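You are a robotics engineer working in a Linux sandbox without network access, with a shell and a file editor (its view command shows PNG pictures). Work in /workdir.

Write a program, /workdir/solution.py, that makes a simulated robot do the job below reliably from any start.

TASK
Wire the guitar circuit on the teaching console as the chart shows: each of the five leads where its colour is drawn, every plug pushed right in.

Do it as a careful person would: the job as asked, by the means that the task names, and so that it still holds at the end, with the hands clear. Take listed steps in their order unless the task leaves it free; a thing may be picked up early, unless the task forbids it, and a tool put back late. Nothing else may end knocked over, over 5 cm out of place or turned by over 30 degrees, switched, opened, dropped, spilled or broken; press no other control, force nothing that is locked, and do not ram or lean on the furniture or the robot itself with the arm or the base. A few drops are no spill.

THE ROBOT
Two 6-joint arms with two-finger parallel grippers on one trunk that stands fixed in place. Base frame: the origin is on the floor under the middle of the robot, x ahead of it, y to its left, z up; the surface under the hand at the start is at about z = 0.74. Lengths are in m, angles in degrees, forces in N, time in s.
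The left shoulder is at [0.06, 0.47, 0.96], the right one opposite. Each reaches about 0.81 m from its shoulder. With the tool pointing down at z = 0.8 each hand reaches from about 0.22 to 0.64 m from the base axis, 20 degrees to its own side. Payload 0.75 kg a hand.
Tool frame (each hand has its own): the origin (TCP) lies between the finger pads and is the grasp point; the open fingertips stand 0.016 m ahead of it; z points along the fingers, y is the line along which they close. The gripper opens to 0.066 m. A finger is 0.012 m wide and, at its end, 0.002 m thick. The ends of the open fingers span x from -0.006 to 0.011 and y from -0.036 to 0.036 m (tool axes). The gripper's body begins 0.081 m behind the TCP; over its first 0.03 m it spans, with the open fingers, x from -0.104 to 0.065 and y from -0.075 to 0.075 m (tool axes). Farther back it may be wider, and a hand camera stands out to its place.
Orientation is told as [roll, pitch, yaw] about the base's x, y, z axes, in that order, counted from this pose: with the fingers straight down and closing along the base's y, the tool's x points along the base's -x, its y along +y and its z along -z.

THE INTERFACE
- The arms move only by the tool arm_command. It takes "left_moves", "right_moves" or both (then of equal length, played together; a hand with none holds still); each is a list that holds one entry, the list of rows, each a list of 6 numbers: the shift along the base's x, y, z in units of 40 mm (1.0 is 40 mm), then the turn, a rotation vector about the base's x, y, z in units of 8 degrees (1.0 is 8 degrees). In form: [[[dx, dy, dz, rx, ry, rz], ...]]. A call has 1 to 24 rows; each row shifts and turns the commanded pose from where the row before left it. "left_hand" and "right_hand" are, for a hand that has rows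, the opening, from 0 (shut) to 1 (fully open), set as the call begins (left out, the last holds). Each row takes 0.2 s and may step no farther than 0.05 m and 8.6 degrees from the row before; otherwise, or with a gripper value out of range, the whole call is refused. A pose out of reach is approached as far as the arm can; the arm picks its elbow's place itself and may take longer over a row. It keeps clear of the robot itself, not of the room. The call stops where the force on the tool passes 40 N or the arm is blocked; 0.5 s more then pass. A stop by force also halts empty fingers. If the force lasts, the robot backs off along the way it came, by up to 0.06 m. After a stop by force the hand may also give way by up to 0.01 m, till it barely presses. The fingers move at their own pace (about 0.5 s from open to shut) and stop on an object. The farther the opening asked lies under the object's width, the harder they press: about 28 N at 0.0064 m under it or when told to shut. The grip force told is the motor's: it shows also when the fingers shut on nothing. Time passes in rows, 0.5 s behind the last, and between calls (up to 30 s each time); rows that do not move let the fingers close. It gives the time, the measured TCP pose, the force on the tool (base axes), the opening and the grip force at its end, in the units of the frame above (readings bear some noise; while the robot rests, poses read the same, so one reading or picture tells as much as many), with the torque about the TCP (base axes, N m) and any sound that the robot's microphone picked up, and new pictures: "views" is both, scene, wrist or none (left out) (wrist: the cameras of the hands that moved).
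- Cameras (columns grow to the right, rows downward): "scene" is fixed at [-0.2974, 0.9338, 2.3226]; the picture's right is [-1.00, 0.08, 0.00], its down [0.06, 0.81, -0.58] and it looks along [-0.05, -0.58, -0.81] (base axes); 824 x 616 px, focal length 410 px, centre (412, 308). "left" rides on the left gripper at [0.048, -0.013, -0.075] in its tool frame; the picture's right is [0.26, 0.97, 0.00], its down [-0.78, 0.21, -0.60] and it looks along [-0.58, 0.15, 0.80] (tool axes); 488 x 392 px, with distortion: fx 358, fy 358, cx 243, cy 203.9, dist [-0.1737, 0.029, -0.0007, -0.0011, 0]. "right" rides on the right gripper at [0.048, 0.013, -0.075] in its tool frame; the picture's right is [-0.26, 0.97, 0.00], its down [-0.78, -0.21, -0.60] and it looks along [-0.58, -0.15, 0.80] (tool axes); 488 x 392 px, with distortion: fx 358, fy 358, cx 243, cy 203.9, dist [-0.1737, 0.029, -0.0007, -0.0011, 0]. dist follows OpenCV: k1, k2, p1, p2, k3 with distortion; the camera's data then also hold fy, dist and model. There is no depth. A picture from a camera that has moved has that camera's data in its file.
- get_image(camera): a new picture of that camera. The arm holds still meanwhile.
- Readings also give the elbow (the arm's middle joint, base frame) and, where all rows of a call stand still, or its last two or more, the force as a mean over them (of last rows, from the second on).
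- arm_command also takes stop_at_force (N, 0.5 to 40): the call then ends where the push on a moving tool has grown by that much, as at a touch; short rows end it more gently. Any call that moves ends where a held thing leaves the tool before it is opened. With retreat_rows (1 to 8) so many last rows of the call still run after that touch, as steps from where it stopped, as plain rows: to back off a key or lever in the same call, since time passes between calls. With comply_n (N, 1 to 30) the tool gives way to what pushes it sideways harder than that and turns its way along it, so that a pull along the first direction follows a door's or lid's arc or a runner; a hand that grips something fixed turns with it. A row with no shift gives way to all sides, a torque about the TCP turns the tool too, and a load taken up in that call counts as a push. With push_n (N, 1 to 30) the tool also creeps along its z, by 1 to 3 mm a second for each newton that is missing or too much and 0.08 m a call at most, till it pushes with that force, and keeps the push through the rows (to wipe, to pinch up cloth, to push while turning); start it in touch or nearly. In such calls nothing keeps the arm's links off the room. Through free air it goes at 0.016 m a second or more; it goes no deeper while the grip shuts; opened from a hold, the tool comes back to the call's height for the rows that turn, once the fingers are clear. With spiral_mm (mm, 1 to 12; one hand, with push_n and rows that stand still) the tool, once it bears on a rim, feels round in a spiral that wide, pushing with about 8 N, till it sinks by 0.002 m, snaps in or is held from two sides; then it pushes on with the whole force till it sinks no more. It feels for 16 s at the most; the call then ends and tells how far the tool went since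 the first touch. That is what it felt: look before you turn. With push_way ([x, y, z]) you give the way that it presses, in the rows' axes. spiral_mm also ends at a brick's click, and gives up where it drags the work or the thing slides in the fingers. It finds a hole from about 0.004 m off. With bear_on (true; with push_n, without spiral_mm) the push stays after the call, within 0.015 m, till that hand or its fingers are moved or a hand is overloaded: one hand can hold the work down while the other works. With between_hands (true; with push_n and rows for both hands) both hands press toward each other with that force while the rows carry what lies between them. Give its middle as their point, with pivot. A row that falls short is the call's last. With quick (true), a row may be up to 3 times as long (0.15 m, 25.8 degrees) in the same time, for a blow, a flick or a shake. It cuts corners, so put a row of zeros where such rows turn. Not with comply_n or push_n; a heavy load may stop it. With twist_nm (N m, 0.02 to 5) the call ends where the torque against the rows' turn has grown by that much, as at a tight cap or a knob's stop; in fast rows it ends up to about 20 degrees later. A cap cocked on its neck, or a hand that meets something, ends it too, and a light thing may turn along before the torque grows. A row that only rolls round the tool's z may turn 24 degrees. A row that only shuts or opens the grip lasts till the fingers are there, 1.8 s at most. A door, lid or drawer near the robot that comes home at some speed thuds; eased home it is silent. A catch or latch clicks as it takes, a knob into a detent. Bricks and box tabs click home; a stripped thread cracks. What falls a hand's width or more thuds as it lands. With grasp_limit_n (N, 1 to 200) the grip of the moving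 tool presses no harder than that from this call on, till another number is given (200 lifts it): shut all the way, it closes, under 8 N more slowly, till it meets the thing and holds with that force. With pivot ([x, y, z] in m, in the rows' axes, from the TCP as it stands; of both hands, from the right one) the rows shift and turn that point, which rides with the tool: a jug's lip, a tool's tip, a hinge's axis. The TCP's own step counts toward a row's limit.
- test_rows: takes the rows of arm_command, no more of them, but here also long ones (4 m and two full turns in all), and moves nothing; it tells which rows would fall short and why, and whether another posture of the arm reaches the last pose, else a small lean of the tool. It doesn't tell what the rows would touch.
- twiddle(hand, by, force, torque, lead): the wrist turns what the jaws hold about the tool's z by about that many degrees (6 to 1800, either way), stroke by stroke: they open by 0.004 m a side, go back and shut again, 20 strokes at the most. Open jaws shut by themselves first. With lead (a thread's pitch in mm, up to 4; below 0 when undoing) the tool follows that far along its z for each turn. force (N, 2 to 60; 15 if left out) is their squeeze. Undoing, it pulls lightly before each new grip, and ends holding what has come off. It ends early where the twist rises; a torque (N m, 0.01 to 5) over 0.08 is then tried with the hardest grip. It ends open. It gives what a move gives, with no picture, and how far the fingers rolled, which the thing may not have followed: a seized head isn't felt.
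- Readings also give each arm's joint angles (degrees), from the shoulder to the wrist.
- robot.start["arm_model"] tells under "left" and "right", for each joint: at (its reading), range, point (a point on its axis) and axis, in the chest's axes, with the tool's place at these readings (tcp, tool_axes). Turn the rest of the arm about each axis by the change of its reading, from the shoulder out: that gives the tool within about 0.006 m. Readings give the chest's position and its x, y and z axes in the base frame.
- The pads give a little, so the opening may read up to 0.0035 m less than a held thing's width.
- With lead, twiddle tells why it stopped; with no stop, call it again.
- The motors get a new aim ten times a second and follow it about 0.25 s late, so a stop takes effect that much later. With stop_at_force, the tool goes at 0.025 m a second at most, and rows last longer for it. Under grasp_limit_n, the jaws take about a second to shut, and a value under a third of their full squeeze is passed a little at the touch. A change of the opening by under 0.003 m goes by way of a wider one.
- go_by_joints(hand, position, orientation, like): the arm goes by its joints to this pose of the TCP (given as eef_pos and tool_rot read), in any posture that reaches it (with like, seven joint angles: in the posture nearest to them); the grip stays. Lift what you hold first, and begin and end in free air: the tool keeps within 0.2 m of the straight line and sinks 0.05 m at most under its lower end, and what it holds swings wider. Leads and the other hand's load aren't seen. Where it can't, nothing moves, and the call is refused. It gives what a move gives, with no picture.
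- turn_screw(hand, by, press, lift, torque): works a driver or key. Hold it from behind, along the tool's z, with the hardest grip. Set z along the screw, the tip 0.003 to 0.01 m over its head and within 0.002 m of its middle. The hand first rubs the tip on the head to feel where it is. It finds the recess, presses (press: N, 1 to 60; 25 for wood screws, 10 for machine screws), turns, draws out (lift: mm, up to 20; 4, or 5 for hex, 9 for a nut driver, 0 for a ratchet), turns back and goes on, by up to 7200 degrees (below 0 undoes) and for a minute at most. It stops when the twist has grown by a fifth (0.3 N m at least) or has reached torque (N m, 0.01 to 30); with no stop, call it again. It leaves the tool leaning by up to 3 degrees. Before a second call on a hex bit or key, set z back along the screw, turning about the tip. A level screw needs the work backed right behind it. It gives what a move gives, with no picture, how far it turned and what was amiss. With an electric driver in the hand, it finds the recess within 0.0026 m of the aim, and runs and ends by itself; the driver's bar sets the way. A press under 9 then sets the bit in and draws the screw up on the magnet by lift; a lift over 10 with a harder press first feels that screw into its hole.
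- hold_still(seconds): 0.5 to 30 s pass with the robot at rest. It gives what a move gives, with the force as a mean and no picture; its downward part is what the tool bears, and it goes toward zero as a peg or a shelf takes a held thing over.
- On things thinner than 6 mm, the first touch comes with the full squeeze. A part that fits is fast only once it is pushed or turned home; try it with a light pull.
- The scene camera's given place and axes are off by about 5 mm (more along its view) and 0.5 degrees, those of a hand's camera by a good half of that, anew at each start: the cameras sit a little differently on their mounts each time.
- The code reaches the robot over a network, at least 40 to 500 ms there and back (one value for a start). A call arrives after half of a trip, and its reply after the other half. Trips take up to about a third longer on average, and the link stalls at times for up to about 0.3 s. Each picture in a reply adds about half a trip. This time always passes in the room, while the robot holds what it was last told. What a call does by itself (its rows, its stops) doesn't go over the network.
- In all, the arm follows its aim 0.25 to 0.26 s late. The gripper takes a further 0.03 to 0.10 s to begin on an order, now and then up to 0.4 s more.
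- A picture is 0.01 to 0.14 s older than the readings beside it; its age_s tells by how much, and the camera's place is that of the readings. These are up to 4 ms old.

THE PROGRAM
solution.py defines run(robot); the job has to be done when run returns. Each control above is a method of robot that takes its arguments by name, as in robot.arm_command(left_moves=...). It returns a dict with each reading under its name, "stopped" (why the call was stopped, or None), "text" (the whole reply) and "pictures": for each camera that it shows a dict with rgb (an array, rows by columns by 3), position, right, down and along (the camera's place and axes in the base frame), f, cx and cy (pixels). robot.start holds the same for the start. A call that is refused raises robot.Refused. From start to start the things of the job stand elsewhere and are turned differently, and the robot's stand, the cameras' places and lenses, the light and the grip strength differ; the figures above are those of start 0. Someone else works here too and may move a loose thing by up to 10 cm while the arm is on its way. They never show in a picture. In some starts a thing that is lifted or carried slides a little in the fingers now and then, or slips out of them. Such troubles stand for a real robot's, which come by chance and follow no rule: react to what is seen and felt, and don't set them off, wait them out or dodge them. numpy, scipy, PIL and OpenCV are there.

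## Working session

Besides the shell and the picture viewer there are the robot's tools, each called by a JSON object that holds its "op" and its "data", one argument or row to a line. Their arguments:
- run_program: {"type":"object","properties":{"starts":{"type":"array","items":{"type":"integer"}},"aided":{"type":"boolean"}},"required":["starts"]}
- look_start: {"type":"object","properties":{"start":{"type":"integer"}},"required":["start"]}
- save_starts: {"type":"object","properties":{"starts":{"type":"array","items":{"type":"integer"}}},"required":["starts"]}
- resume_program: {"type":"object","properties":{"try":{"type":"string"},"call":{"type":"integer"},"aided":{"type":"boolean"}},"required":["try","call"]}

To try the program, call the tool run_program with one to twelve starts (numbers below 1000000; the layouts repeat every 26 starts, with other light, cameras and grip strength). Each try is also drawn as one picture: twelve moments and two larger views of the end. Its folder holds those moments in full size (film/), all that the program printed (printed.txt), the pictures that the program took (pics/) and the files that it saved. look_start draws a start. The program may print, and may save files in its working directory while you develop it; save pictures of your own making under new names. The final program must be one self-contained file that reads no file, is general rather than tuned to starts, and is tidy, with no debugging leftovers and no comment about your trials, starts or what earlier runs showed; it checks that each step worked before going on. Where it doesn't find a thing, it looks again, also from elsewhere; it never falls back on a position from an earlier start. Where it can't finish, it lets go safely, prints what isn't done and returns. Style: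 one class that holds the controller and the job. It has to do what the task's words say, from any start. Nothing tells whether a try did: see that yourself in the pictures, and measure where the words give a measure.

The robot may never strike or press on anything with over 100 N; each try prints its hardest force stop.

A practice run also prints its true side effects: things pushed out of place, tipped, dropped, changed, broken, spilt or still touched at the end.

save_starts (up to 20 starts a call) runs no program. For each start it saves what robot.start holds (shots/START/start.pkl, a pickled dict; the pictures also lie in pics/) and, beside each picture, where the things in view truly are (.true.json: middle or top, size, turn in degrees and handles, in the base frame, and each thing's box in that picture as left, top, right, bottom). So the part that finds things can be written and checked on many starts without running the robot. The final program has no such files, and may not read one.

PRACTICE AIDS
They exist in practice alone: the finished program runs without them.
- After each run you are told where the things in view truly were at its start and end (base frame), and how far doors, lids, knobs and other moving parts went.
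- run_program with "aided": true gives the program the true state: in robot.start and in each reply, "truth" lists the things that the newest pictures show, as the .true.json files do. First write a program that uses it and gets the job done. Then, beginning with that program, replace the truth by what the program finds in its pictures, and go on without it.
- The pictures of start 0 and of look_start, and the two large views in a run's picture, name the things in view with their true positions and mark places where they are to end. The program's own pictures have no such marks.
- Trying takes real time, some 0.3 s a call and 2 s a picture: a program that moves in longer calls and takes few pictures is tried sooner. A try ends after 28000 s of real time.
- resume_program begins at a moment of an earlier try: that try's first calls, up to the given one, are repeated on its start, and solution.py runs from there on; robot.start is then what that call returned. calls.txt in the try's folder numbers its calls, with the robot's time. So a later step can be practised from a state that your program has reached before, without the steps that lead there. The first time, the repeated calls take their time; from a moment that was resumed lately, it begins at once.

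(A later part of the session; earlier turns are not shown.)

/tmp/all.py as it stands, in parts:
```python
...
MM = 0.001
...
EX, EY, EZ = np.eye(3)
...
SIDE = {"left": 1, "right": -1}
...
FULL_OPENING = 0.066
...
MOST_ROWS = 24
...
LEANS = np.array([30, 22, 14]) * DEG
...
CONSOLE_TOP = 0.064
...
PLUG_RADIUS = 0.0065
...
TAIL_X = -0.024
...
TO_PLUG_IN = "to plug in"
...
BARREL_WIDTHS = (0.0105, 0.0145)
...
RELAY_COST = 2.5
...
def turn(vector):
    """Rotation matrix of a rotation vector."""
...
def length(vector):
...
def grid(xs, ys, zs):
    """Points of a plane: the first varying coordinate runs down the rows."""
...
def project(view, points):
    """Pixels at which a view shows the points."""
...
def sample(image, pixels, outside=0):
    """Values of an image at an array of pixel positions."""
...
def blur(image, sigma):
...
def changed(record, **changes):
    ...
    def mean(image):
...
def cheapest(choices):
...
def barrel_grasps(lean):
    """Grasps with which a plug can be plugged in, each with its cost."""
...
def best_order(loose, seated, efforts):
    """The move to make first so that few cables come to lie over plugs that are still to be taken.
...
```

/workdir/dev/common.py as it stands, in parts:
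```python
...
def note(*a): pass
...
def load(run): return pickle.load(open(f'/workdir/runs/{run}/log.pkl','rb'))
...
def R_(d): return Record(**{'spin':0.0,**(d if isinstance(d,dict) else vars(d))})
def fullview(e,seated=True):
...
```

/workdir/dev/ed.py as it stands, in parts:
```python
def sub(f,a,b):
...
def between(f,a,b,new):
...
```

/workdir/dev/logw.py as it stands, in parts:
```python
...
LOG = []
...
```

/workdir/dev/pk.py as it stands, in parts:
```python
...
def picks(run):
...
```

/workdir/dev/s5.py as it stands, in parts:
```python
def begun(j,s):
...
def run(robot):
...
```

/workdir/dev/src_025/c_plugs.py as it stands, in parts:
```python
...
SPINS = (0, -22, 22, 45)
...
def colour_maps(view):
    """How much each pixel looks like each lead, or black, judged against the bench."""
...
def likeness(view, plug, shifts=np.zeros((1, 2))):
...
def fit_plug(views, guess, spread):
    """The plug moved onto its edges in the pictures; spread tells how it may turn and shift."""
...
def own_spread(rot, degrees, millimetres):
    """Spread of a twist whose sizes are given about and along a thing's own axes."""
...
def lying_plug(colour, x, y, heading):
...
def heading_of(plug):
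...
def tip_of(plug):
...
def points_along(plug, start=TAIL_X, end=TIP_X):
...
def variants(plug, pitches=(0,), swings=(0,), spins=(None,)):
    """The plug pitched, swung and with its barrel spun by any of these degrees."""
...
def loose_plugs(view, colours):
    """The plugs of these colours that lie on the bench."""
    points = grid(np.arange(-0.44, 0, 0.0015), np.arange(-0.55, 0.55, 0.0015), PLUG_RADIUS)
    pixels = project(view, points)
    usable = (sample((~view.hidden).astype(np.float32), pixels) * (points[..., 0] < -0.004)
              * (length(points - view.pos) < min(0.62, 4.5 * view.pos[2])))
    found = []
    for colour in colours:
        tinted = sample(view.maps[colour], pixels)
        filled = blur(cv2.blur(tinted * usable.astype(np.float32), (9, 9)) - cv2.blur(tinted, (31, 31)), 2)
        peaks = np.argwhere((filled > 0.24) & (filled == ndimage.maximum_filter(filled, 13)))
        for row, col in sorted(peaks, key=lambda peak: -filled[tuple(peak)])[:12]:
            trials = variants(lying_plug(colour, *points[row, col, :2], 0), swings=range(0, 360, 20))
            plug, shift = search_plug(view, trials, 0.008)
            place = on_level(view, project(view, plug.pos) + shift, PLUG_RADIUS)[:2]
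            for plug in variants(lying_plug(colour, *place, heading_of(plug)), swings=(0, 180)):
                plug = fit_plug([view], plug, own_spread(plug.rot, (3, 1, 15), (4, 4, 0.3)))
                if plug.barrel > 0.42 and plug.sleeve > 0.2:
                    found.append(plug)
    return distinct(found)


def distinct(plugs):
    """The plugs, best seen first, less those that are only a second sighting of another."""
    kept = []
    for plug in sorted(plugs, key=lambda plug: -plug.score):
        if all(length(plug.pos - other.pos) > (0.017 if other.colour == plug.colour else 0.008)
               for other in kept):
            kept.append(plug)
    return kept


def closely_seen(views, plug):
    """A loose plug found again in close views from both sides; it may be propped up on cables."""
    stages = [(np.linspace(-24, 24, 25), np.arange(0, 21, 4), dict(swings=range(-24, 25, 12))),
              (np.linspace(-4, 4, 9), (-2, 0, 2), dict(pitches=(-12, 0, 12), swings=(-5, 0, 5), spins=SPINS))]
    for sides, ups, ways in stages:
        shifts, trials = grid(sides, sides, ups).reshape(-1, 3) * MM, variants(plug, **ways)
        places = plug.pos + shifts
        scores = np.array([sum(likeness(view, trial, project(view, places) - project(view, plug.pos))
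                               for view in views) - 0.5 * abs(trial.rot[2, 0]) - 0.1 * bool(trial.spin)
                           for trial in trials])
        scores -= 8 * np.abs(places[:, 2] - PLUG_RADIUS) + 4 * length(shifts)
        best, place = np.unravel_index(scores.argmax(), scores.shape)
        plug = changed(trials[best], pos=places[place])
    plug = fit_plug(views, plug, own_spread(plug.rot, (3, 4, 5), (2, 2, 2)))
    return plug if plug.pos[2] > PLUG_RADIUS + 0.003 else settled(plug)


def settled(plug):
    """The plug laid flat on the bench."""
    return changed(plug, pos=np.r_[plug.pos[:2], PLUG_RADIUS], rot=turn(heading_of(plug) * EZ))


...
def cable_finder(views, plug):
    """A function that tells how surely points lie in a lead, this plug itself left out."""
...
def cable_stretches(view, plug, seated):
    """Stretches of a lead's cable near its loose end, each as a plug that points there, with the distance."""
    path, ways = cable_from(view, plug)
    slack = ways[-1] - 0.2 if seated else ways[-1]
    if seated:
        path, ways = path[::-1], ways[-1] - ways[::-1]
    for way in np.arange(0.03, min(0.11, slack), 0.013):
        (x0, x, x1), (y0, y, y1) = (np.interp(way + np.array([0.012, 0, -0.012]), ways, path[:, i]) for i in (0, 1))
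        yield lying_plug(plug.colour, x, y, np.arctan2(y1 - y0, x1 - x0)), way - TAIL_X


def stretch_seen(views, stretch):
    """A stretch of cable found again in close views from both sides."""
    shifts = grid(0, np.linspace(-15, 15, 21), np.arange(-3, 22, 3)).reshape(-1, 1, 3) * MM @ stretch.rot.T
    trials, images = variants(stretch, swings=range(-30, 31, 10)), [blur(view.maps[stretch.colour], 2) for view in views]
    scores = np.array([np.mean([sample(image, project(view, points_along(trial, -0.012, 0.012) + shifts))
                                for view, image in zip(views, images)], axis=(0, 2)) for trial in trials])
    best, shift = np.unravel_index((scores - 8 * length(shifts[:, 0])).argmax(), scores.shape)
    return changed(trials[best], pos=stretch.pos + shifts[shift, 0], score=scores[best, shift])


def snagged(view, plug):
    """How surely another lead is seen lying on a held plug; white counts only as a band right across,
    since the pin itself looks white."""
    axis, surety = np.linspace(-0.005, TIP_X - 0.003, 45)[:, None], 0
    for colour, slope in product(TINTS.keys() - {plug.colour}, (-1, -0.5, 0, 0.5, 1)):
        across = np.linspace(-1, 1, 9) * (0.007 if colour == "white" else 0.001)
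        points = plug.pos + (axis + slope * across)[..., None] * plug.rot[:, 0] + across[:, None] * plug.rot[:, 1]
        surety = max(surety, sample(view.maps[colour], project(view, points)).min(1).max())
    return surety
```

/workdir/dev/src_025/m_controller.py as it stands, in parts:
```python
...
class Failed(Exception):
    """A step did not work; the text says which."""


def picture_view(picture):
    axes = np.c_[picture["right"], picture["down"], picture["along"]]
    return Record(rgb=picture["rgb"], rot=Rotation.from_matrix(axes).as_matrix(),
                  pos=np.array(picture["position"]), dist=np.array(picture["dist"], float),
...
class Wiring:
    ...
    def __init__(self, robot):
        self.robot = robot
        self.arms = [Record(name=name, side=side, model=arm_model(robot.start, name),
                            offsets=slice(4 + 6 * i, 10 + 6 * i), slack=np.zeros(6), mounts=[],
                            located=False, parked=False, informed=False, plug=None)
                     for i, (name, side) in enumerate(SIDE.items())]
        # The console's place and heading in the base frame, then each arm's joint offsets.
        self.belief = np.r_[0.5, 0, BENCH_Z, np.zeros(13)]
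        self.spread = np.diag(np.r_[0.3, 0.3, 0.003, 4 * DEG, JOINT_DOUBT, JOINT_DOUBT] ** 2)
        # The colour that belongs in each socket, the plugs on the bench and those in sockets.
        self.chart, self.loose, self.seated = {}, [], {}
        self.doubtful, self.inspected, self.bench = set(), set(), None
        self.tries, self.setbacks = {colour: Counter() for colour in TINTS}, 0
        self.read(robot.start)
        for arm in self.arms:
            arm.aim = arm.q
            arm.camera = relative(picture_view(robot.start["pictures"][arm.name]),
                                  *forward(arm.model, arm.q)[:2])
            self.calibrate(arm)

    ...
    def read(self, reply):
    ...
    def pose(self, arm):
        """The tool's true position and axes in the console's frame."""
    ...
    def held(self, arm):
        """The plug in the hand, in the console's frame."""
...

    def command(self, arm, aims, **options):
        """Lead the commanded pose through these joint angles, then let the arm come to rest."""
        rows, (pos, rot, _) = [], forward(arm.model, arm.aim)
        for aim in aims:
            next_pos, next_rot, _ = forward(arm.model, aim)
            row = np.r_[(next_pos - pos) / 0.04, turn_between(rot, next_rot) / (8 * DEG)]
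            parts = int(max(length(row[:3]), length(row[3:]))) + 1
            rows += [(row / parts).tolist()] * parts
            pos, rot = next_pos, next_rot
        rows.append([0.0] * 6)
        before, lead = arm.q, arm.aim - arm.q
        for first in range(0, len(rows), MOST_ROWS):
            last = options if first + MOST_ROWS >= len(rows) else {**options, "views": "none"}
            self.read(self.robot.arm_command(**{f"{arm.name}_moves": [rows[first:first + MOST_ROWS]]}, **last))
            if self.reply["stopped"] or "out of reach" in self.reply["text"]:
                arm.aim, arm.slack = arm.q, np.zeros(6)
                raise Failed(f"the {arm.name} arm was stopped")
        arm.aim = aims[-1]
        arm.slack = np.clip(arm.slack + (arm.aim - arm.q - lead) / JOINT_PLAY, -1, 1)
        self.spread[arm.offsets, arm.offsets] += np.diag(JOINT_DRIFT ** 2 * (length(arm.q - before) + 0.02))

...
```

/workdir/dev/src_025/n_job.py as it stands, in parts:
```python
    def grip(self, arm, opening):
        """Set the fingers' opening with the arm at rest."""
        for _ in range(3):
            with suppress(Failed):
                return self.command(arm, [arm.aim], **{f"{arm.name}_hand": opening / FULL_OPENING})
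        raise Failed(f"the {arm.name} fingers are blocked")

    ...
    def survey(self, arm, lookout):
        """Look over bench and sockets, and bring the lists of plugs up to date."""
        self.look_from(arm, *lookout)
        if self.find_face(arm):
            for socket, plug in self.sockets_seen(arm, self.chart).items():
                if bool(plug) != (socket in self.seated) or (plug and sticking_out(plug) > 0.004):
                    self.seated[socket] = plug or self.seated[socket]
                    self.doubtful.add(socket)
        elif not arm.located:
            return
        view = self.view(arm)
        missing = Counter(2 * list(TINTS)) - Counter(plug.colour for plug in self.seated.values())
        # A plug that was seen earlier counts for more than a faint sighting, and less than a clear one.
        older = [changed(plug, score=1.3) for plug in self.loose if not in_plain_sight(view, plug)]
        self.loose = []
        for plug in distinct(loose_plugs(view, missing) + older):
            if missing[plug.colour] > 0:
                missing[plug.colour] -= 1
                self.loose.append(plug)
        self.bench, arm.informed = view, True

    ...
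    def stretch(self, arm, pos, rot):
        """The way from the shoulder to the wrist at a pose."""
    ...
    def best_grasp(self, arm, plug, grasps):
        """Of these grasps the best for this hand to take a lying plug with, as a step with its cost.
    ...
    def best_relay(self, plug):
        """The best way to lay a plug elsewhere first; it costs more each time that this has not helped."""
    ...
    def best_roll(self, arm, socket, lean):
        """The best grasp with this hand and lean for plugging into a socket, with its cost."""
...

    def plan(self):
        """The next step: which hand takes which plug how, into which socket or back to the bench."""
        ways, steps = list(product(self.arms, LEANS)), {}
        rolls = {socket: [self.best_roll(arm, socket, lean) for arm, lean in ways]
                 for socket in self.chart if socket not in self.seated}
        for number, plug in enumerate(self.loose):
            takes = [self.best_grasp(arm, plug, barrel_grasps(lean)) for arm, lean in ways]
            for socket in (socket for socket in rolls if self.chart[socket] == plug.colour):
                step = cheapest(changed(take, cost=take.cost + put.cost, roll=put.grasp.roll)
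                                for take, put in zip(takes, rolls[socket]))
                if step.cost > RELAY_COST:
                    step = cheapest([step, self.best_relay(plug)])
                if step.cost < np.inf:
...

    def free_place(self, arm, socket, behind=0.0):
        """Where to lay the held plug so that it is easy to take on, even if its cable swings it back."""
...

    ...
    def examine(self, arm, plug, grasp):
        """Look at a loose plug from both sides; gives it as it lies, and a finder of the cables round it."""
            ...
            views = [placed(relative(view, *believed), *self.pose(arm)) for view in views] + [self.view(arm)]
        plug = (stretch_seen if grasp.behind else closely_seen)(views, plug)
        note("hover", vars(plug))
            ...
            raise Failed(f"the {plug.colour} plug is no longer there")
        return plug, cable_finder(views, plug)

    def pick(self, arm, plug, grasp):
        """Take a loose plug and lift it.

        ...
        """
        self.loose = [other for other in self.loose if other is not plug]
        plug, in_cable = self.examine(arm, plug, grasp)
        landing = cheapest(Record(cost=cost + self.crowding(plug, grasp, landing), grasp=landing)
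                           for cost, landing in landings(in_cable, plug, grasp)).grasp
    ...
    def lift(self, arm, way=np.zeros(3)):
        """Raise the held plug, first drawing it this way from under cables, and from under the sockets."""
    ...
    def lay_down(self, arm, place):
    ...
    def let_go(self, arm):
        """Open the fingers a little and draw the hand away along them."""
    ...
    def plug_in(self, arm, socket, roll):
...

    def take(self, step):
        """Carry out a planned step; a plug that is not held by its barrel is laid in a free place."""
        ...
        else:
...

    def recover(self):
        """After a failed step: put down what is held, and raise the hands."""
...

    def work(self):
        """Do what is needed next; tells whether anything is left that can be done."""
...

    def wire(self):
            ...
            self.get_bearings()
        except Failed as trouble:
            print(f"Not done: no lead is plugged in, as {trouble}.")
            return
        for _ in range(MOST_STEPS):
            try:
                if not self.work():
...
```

View /workdir/dev/v.png

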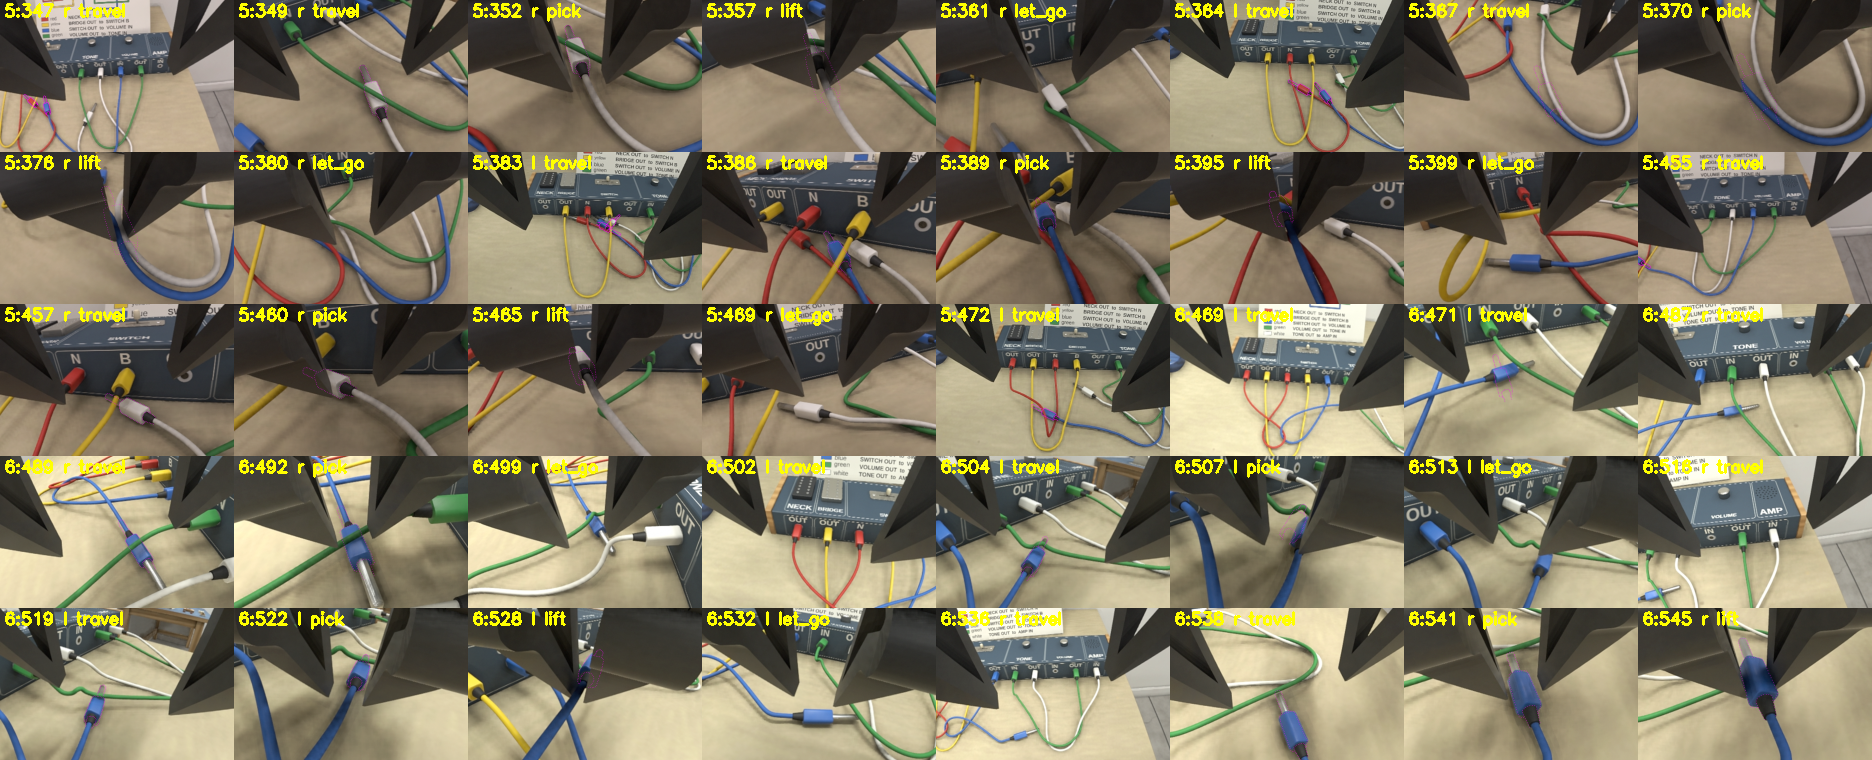

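```bash
cd /workdir/dev; cat > t14.py <<'E'
from pk import *
import multiprocessing as mp
def one(run):
    out=[]
    for L,j,i,p in picks(run):
        if not hasattr(p,'barrel'): continue
        e=L[i]; org=np.array([.539 if int(run.split('start')[1])%26 not in(1,4) else .488,0,.74]); T=[t for k in (j,i) for t in L[k]['o'].get('truth',[]) if t['name']==p.colour+' plug']
        y0=[t['centre'][1] for t in L[-1]['o'].get('truth',[])+sum((x['o'].get('truth',[]) for x in L[-30:]),[]) if t['name']=='white plug' and t['centre'][2]>.77]
        org[1]=round((min(y0)+.2475-.04)/.05)*.05+.04
        c=p.pos+.010*p.rot[:,0]+org; d=min([length(c-t['centre']) for t in T],default=1)
        k=max(k for k in range(i) if any(n[0]=='step' for n in L[k]['notes'])); before=[R_(q) for q in L[k-1]['post']['loose']+L[k]['post']['loose']]
        out.append(dict(run=run,i=i,j=j,p=p,d=d,T=[np.array(t['centre'])-org for t in T],views=[fullview(L[j]),fullview(L[i])] if d>.007 or p.barrel<.75 or p.sleeve<.5 or p.pos[2]>.008 or i%4==0 else None))
        if out[-1]['views']:
            for v in out[-1]['views']: del v.maps
    return out
if __name__=='__main__':
    runs=sorted(r.split('/')[-1] for a in sys.argv[1:] for r in glob.glob(f'../runs/{a}_start*'))
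    R=sum(mp.Pool(2).map(one,runs),[]); pickle.dump(R,open('hov.pkl','wb'))
    good=[r for r in R if r['d']<=.007]; print(len(R),len(good))
    for k in ('barrel','sleeve','score'): print(k,np.percentile([getattr(r['p'],k) for r in good],[0,1,2,5,10,50]).round(2))
    for r in R:
        p=r['p']
        if r['d']>.007 or p.score<1.2: print(r['run'],r['i'],p.colour,f"d{r['d']*1e3:.0f} b{p.barrel:.2f} s{p.sleeve:.2f} sc{p.score:.2f} z{p.pos[2]*1e3:.0f}")
E
python3 t14.py 024 025
```

```text
256 246
barrel [0.53 0.72 0.75 0.79 0.83 0.97]
sleeve [0.36 0.48 0.55 0.61 0.63 0.71]
score [1.36 1.55 1.6  1.76 1.85 2.13]
024_start5 398 blue d15 b0.15 s-0.02 sc-0.03 z6
024_start5 657 white d164 b0.44 s0.65 sc1.10 z6
024_start5 694 white d21 b0.95 s-0.31 sc0.51 z13
025_start3 452 red d20 b0.94 s0.08 sc0.52 z6
025_start5 367 white d163 b0.43 s0.28 sc0.70 z6
025_start5 402 white d19 b0.32 s0.29 sc0.61 z6
025_start6 471 blue d14 b0.30 s0.00 sc0.30 z6
025_start6 489 blue d21 b0.87 s0.16 sc0.58 z10
025_start7 409 white d42 b0.30 s0.56 sc0.85 z6
025_start8 439 red d75 b0.06 s0.02 sc0.08 z6
```

```bash
cd /workdir/dev; python3 st2.py "[('025_start11',391,432),('025_start11',480,510),('025_start13',448,466),('025_start7',412,424),('025_start14',449,484)]" 8 .48; python3 lg.py 025_start11 "range(400,406)" | cut -c1-190;  python3 lg.py 025_start7 "range(419,423)" | cut -c1-190
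```

```text
400 l take/pick [  6. -11.   1.] 12.2   T[495. -21. 747.] -20 93 | 
401 l pick/lift [ 7. -8. -0.] 12.1   T[456.  -5. 747.] -20 92 | 
402 l pick/lift [ 5. -7. -4.] 12.1   T[448. -12. 791.] -20 112 | held blue [ 8.03  0.41 17.86] r[ -2.02 -22.74   0.28] b0.91 s0.90
403 l plug_in/bring_tip [-6.  7.  2.] 12.1   T[447. -31. 795.] -1 90 | 
404 l approach/bring_tip [-7.  7.  0.] 12.1   T[462. -30. 784.] 0 89 | held blue [ 7.63  0.73 19.13] r[ -3.56 -23.72   1.2 ] b0.93 s0.89
405 l recover/lift [  9. -10.  -3.] 12.1   T[452. -31. 782.] 0 89 | 
419 l take/pick [-14.  11.  19.] 19.1    | 
420 l take/pick [  9. -10.  10.] 20.6    | grasp [14.  -0.5 13.8]
421 l take/pick [ 0. -2.  1.] 0.1    | 
422 l take/pick [0. 0. 3.] 23.2    | 
```

View /workdir/dev/v.png

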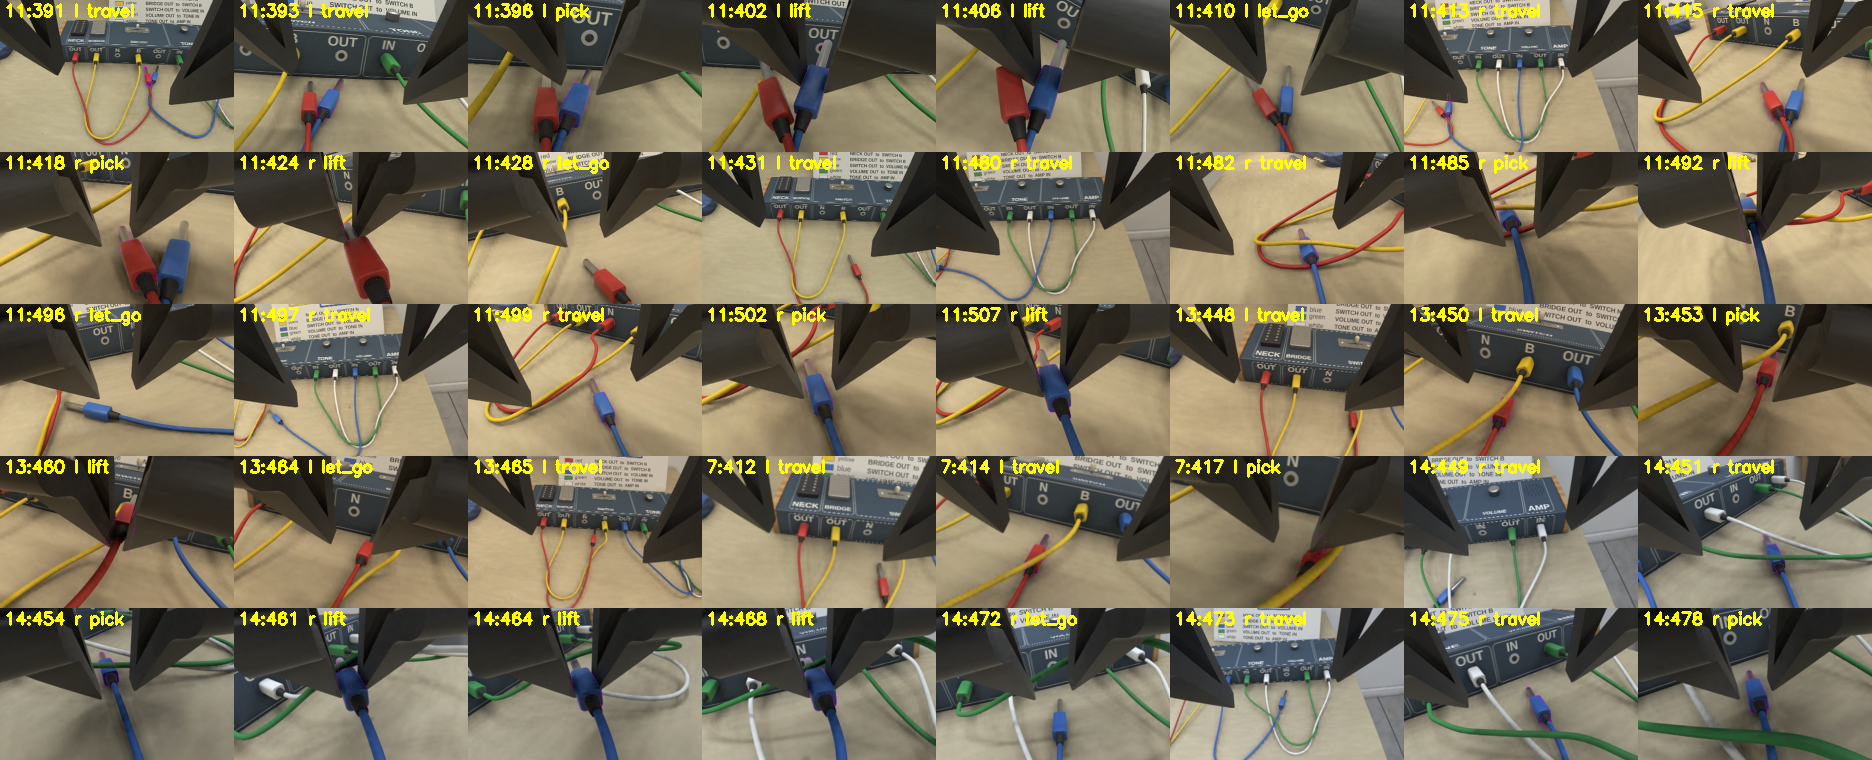

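```bash
cd /workdir/dev; cat > e5.py <<'E'
from ed import *
C='src/c_plugs.py'; N='src/n_job.py'
sub(C,'''                if plug.barrel > 0.42 and plug.sleeve > 0.2:
                    found.append(plug)''','''                if plug.barrel > 0.42 and plug.sleeve > 0.2:
                    found.append(changed(plug, seen_from=view.pos))''')
between(C,'def closely_seen','def settled','''def sight_line(plug):
    """Shifts to where a plug that was seen from afar would be if it were propped up on cables."""
    sight = plug.seen_from - plug.pos
    return np.outer((PLUG_RADIUS - plug.pos[2] + np.arange(0, 41, 4) * MM) / sight[2], sight)


def best_placed(views, trials, shifts):
    """The trial plug, shifted by one of the shifts, that fits all views best."""
    places = trials[0].pos + shifts
    scores = np.array([sum(likeness(view, trial, project(view, places) - project(view, trial.pos))
                           for view in views) - 0.5 * abs(trial.rot[2, 0]) - 0.1 * bool(trial.spin)
                       for trial in trials])
    scores -= 6 * np.abs(places[:, 2] - PLUG_RADIUS) + 3 * length(shifts)
    best, place = np.unravel_index(scores.argmax(), scores.shape)
    return changed(trials[best], pos=places[place])


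def closely_seen(views, guess):
    """A loose plug found again in close views from both sides, whichever way it points; else None."""
    far, near = np.linspace(-24, 24, 25) * MM, np.linspace(-4, 4, 9) * MM
    for swings in (range(-24, 25, 12), range(36, 325, 12)):
        plug = best_placed(views, variants(settled(guess), swings=swings),
                           (grid(far, far, 0)[:, :, None] + sight_line(guess) + guess.pos - settled(guess).pos).reshape(-1, 3))
        plug = best_placed(views, variants(plug, (-12, 0, 12), (-5, 0, 5), SPINS),
                           grid(near, near, near[2:7:2]).reshape(-1, 3))
        plug = fit_plug(views, plug, own_spread(plug.rot, (3, 4, 5), (2, 2, 2)))
        if plug.score > 1.2:
            return plug if plug.pos[2] > PLUG_RADIUS + 0.003 else settled(plug)
    return None


''')
sub(C,'''        yield lying_plug(plug.colour, x, y, np.arctan2(y1 - y0, x1 - x0)), way - TAIL_X''','''        yield changed(lying_plug(plug.colour, x, y, np.arctan2(y1 - y0, x1 - x0)), seen_from=view.pos), way - TAIL_X''')
between(C,'def stretch_seen','def snagged','''def stretch_seen(views, stretch):
    """A stretch of cable found again in close views from both sides; else None."""
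    shifts = (np.linspace(-0.015, 0.015, 21)[:, None, None] * stretch.rot[:, 1] + sight_line(stretch)).reshape(-1, 1, 3)
    trials, images = variants(stretch, swings=range(-30, 31, 10)), [blur(view.maps[stretch.colour], 2) for view in views]
    scores = np.array([np.mean([sample(image, project(view, points_along(trial, -0.012, 0.012) + shifts))
                                for view, image in zip(views, images)], axis=(0, 2)) for trial in trials])
    best, shift = np.unravel_index((scores - 6 * length(shifts[:, 0])).argmax(), scores.shape)
    return changed(trials[best], pos=stretch.pos + shifts[shift, 0]) if scores[best, shift] > 0.5 else None


''')
between(N,'    def plan(self)','    def free_place','''    def best_step(self, plug, socket):
        """Which hand takes a plug how: into this socket or, if that is too hard, back to the bench."""
        steps = []
        for arm, lean in product(self.arms, LEANS):
            put = self.best_roll(arm, socket, lean)
            take = self.best_grasp(arm, plug, barrel_grasps(lean) if put.cost < np.inf else [])
            steps.append(changed(take, cost=take.cost + put.cost, roll=put.grasp.roll))
        if cheapest(steps).cost > RELAY_COST:
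            steps.append(self.best_relay(plug))
        return changed(cheapest(steps), socket=socket)

    def plan(self):
        """The step to take next; None if no plug that is seen can be taken."""
        steps = {(number, socket): self.best_step(plug, socket) for number, plug in enumerate(self.loose)
                 for socket in self.chart.keys() - self.seated.keys() if self.chart[socket] == plug.colour}
        efforts = {move: step.cost for move, step in steps.items() if step.cost < np.inf}
        return steps.get(best_order(self.loose, list(self.seated.values()), efforts))

''')
between(N,'        plug = (stretch_seen if','        return plug, cable_finder','''        seen = (stretch_seen if grasp.behind else closely_seen)(views, plug)
        if seen is None:
            self.refuted.append(plug)
            raise Failed(f"the {plug.colour} plug is not where it seemed to be")
        note("hover", vars(seen))
''')
sub(N,'        return plug, cable_finder(views, plug)','        return seen, cable_finder(views, seen)')
sub(N,'''    def pick(self, arm, plug, grasp):''','''    def pick(self, arm, plug, grasp, in_cable):''')
sub(N,'''        self.loose = [other for other in self.loose if other is not plug]
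        plug, in_cable = self.examine(arm, plug, grasp)
        landing = cheapest''','''        landing = cheapest''')
between(N,'    def take(','    def recover','''    def take(self, step, confirmed=False):
        """Carry out a planned step; a plug that is not held by its barrel is laid in a free place."""
        begun(self, step)
        arm, grasp, tries = step.arm, step.grasp, self.tries[step.plug.colour]
        tries[arm.name, grasp.kind] += 1
        tries["relays"] = tries["relays"] + 1 if step.roll is None else 0
        self.loose = [other for other in self.loose if other is not step.plug]
        for each in self.arms:
            each.informed = False
        plug, in_cable = self.examine(arm, step.plug, grasp)
        if not (confirmed or grasp.behind or length(tip_of(plug) - tip_of(step.plug)) < 0.035):
            step = self.best_step(plug, step.socket)
            if step.cost == np.inf:
                raise Failed(f"the {plug.colour} plug lies out of reach")
            return self.take(step, confirmed=True)
        self.inspected.clear()
        self.refuted.clear()
        self.pick(arm, plug, grasp, in_cable)
        if step.roll is not None and arm.width > BARREL_WIDTHS[0]:
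            self.plug_in(arm, step.socket, step.roll)
            tries.clear()
            self.setbacks = 0
        else:
            behind = grasp.behind if step.roll is None else -TAIL_X
            self.lay_down(arm, self.free_place(arm, step.socket, behind))
            for name in SIDE:
                tries[name, TO_PLUG_IN] /= 2

''')
sub(N,'''            if missing[plug.colour] > 0:
''','''            if missing[plug.colour] > 0 and not any(same_sighting(plug, false) for false in self.refuted):
''')
between(C,'def distinct','def sight_line','''def same_sighting(plug, other):
    return length(plug.pos - other.pos) < (0.017 if other.colour == plug.colour else 0.008)


def distinct(plugs):
    """The plugs, best seen first, less those that are only a second sighting of another."""
    kept = []
    for plug in sorted(plugs, key=lambda plug: -plug.score):
        if not any(same_sighting(plug, other) for other in kept):
            kept.append(plug)
    return kept


''')
M='src/m_controller.py'
sub(M,'''        self.doubtful, self.inspected, self.bench = set(), set(), None
''','''        # Sockets that need a close look, and those that have had one since a lead was last touched.
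        self.doubtful, self.inspected = set(), set()
        # The latest picture of the bench, and the sightings that a close look did not bear out.
        self.bench, self.refuted = None, []
        # For each lead the ways of taking it that were used in vain, and the steps that failed in a row.
''')
sub(M,'''            self.read(self.robot.arm_command(**{f"{arm.name}_moves": [rows[first:first + MOST_ROWS]]}, **last))
            if self.reply["stopped"] or "out of reach" in self.reply["text"]:
                arm.aim, arm.slack = arm.q, np.zeros(6)
                raise Failed(f"the {arm.name} arm was stopped")
''','''            self.send(arm, rows[first:first + MOST_ROWS], **last)
''')
sub(M,'''    def command(self, arm, aims''','''    def send(self, arm, rows, **options):
        try:
            self.read(self.robot.arm_command(**{f"{arm.name}_moves": [rows]}, **options))
        except self.robot.Refused as refusal:
            raise Failed(f"a move of the {arm.name} arm was refused") from refusal
        if self.reply["stopped"] or "out of reach" in self.reply["text"]:
            arm.aim, arm.slack = arm.q, np.zeros(6)
            raise Failed(f"the {arm.name} arm was stopped")

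    def command(self, arm, aims''')
sub(N,'''**{f"{arm.name}_hand": opening / FULL_OPENING})''','''**{f"{arm.name}_hand": min(opening / FULL_OPENING, 1)})''')
between(N,'    def recover','    def work','''    def recover(self, arm):
        """After a failed step: put down what the hand holds, and raise it."""
        with suppress(*TROUBLES):
            if arm.plug and arm.width > 0.001 and tip_of(self.held(arm))[0] < 0.005:
                socket = min((socket for socket in self.chart if self.chart[socket] == arm.plug.colour),
                             key=lambda socket: socket in self.seated)
                self.lift(arm)
                self.lay_down(arm, self.free_place(arm, socket))
        try:
            if arm.plug or self.pose(arm)[0][2] < CONSOLE_TOP:
                self.let_go(arm)
        except TROUBLES:
            with suppress(Failed):
                self.send(arm, [[-0.2, 0, 0.5, 0, 0, 0]] * 4, **{f"{arm.name}_hand": 0.4})
            arm.aim, arm.plug = arm.q, None

''')
sub(N,'''            except Failed as trouble:
                print(f"  {len(LOG)}: {trouble}")
                self.setbacks += 1
                self.recover()
''','''            except TROUBLES as trouble:
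                print(f"  {len(LOG)}: {trouble}")
                self.setbacks += 1
                for arm in self.arms:
                    self.recover(arm)
''')
sub(M,'''    """A step did not work; the text says which."""
''','''    """A step did not work; the text says which."""


# A picture that makes no sense ends a step like any other mishap.
TROUBLES = (Failed, ValueError, cv2.error)
''')
E
python3 e5.py; ./mk.sh dev/s5.py; python3 undef.py
cat > t15.py <<'E'
from common import *
import multiprocessing as mp
R=pickle.load(open('hov.pkl','rb'))
def one(r):
    vs=r['views']
    for v in vs: v.maps=colour_maps(v)
    p=r['p']; sf=p.pos+[-.17,0.02,.33]; g=changed(p,seen_from=sf)
    g=changed(g,pos=p.pos+(sf-p.pos)*(PLUG_RADIUS-p.pos[2])/.33+[.004,-.005,0],rot=turn((heading_of(p)+.1)*EZ),spin=0.)
    t0=time.time(); q=closely_seen(vs,g); dt=time.time()-t0
    d=q and min([length(q.pos+.01*q.rot[:,0]-t) for t in r['T']],default=1)
    return f"{r['run']} {r['i']} {p.colour} was d{r['d']*1e3:.0f} z{p.pos[2]*1e3:.0f} now {q and f'd{d*1e3:.0f} sc{q.score:.2f} z{q.pos[2]*1e3:.0f}'} {dt:.0f}s" if (q is None or d>.006 or r['d']>.007 or q.score<1.5) else None
S=[r for r in R if r['views']]; out=mp.Pool(2).map(one,S); print(len(S)); print('\n'.join(o for o in out if o))
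E
python3 t15.py
```

```text
undefined set()
unused {'run', 'copy'}
attr undefined set() meth unused {'wire', '__init__'}
89
024_start5 398 blue was d15 z6 now d1 sc2.23 z17 2s
024_start5 657 white was d164 z6 now None 7s
024_start5 694 white was d21 z13 now d2 sc1.94 z13 7s
025_start3 452 red was d20 z6 now d1 sc2.32 z6 7s
025_start5 367 white was d163 z6 now None 10s
025_start5 402 white was d19 z6 now d2 sc1.95 z6 8s
025_start6 471 blue was d14 z6 now d1 sc2.13 z10 9s
025_start6 489 blue was d21 z10 now d3 sc2.13 z6 9s
025_start7 409 white was d42 z6 now d2 sc1.53 z36 2s
025_start8 439 red was d75 z6 now None 7s
```

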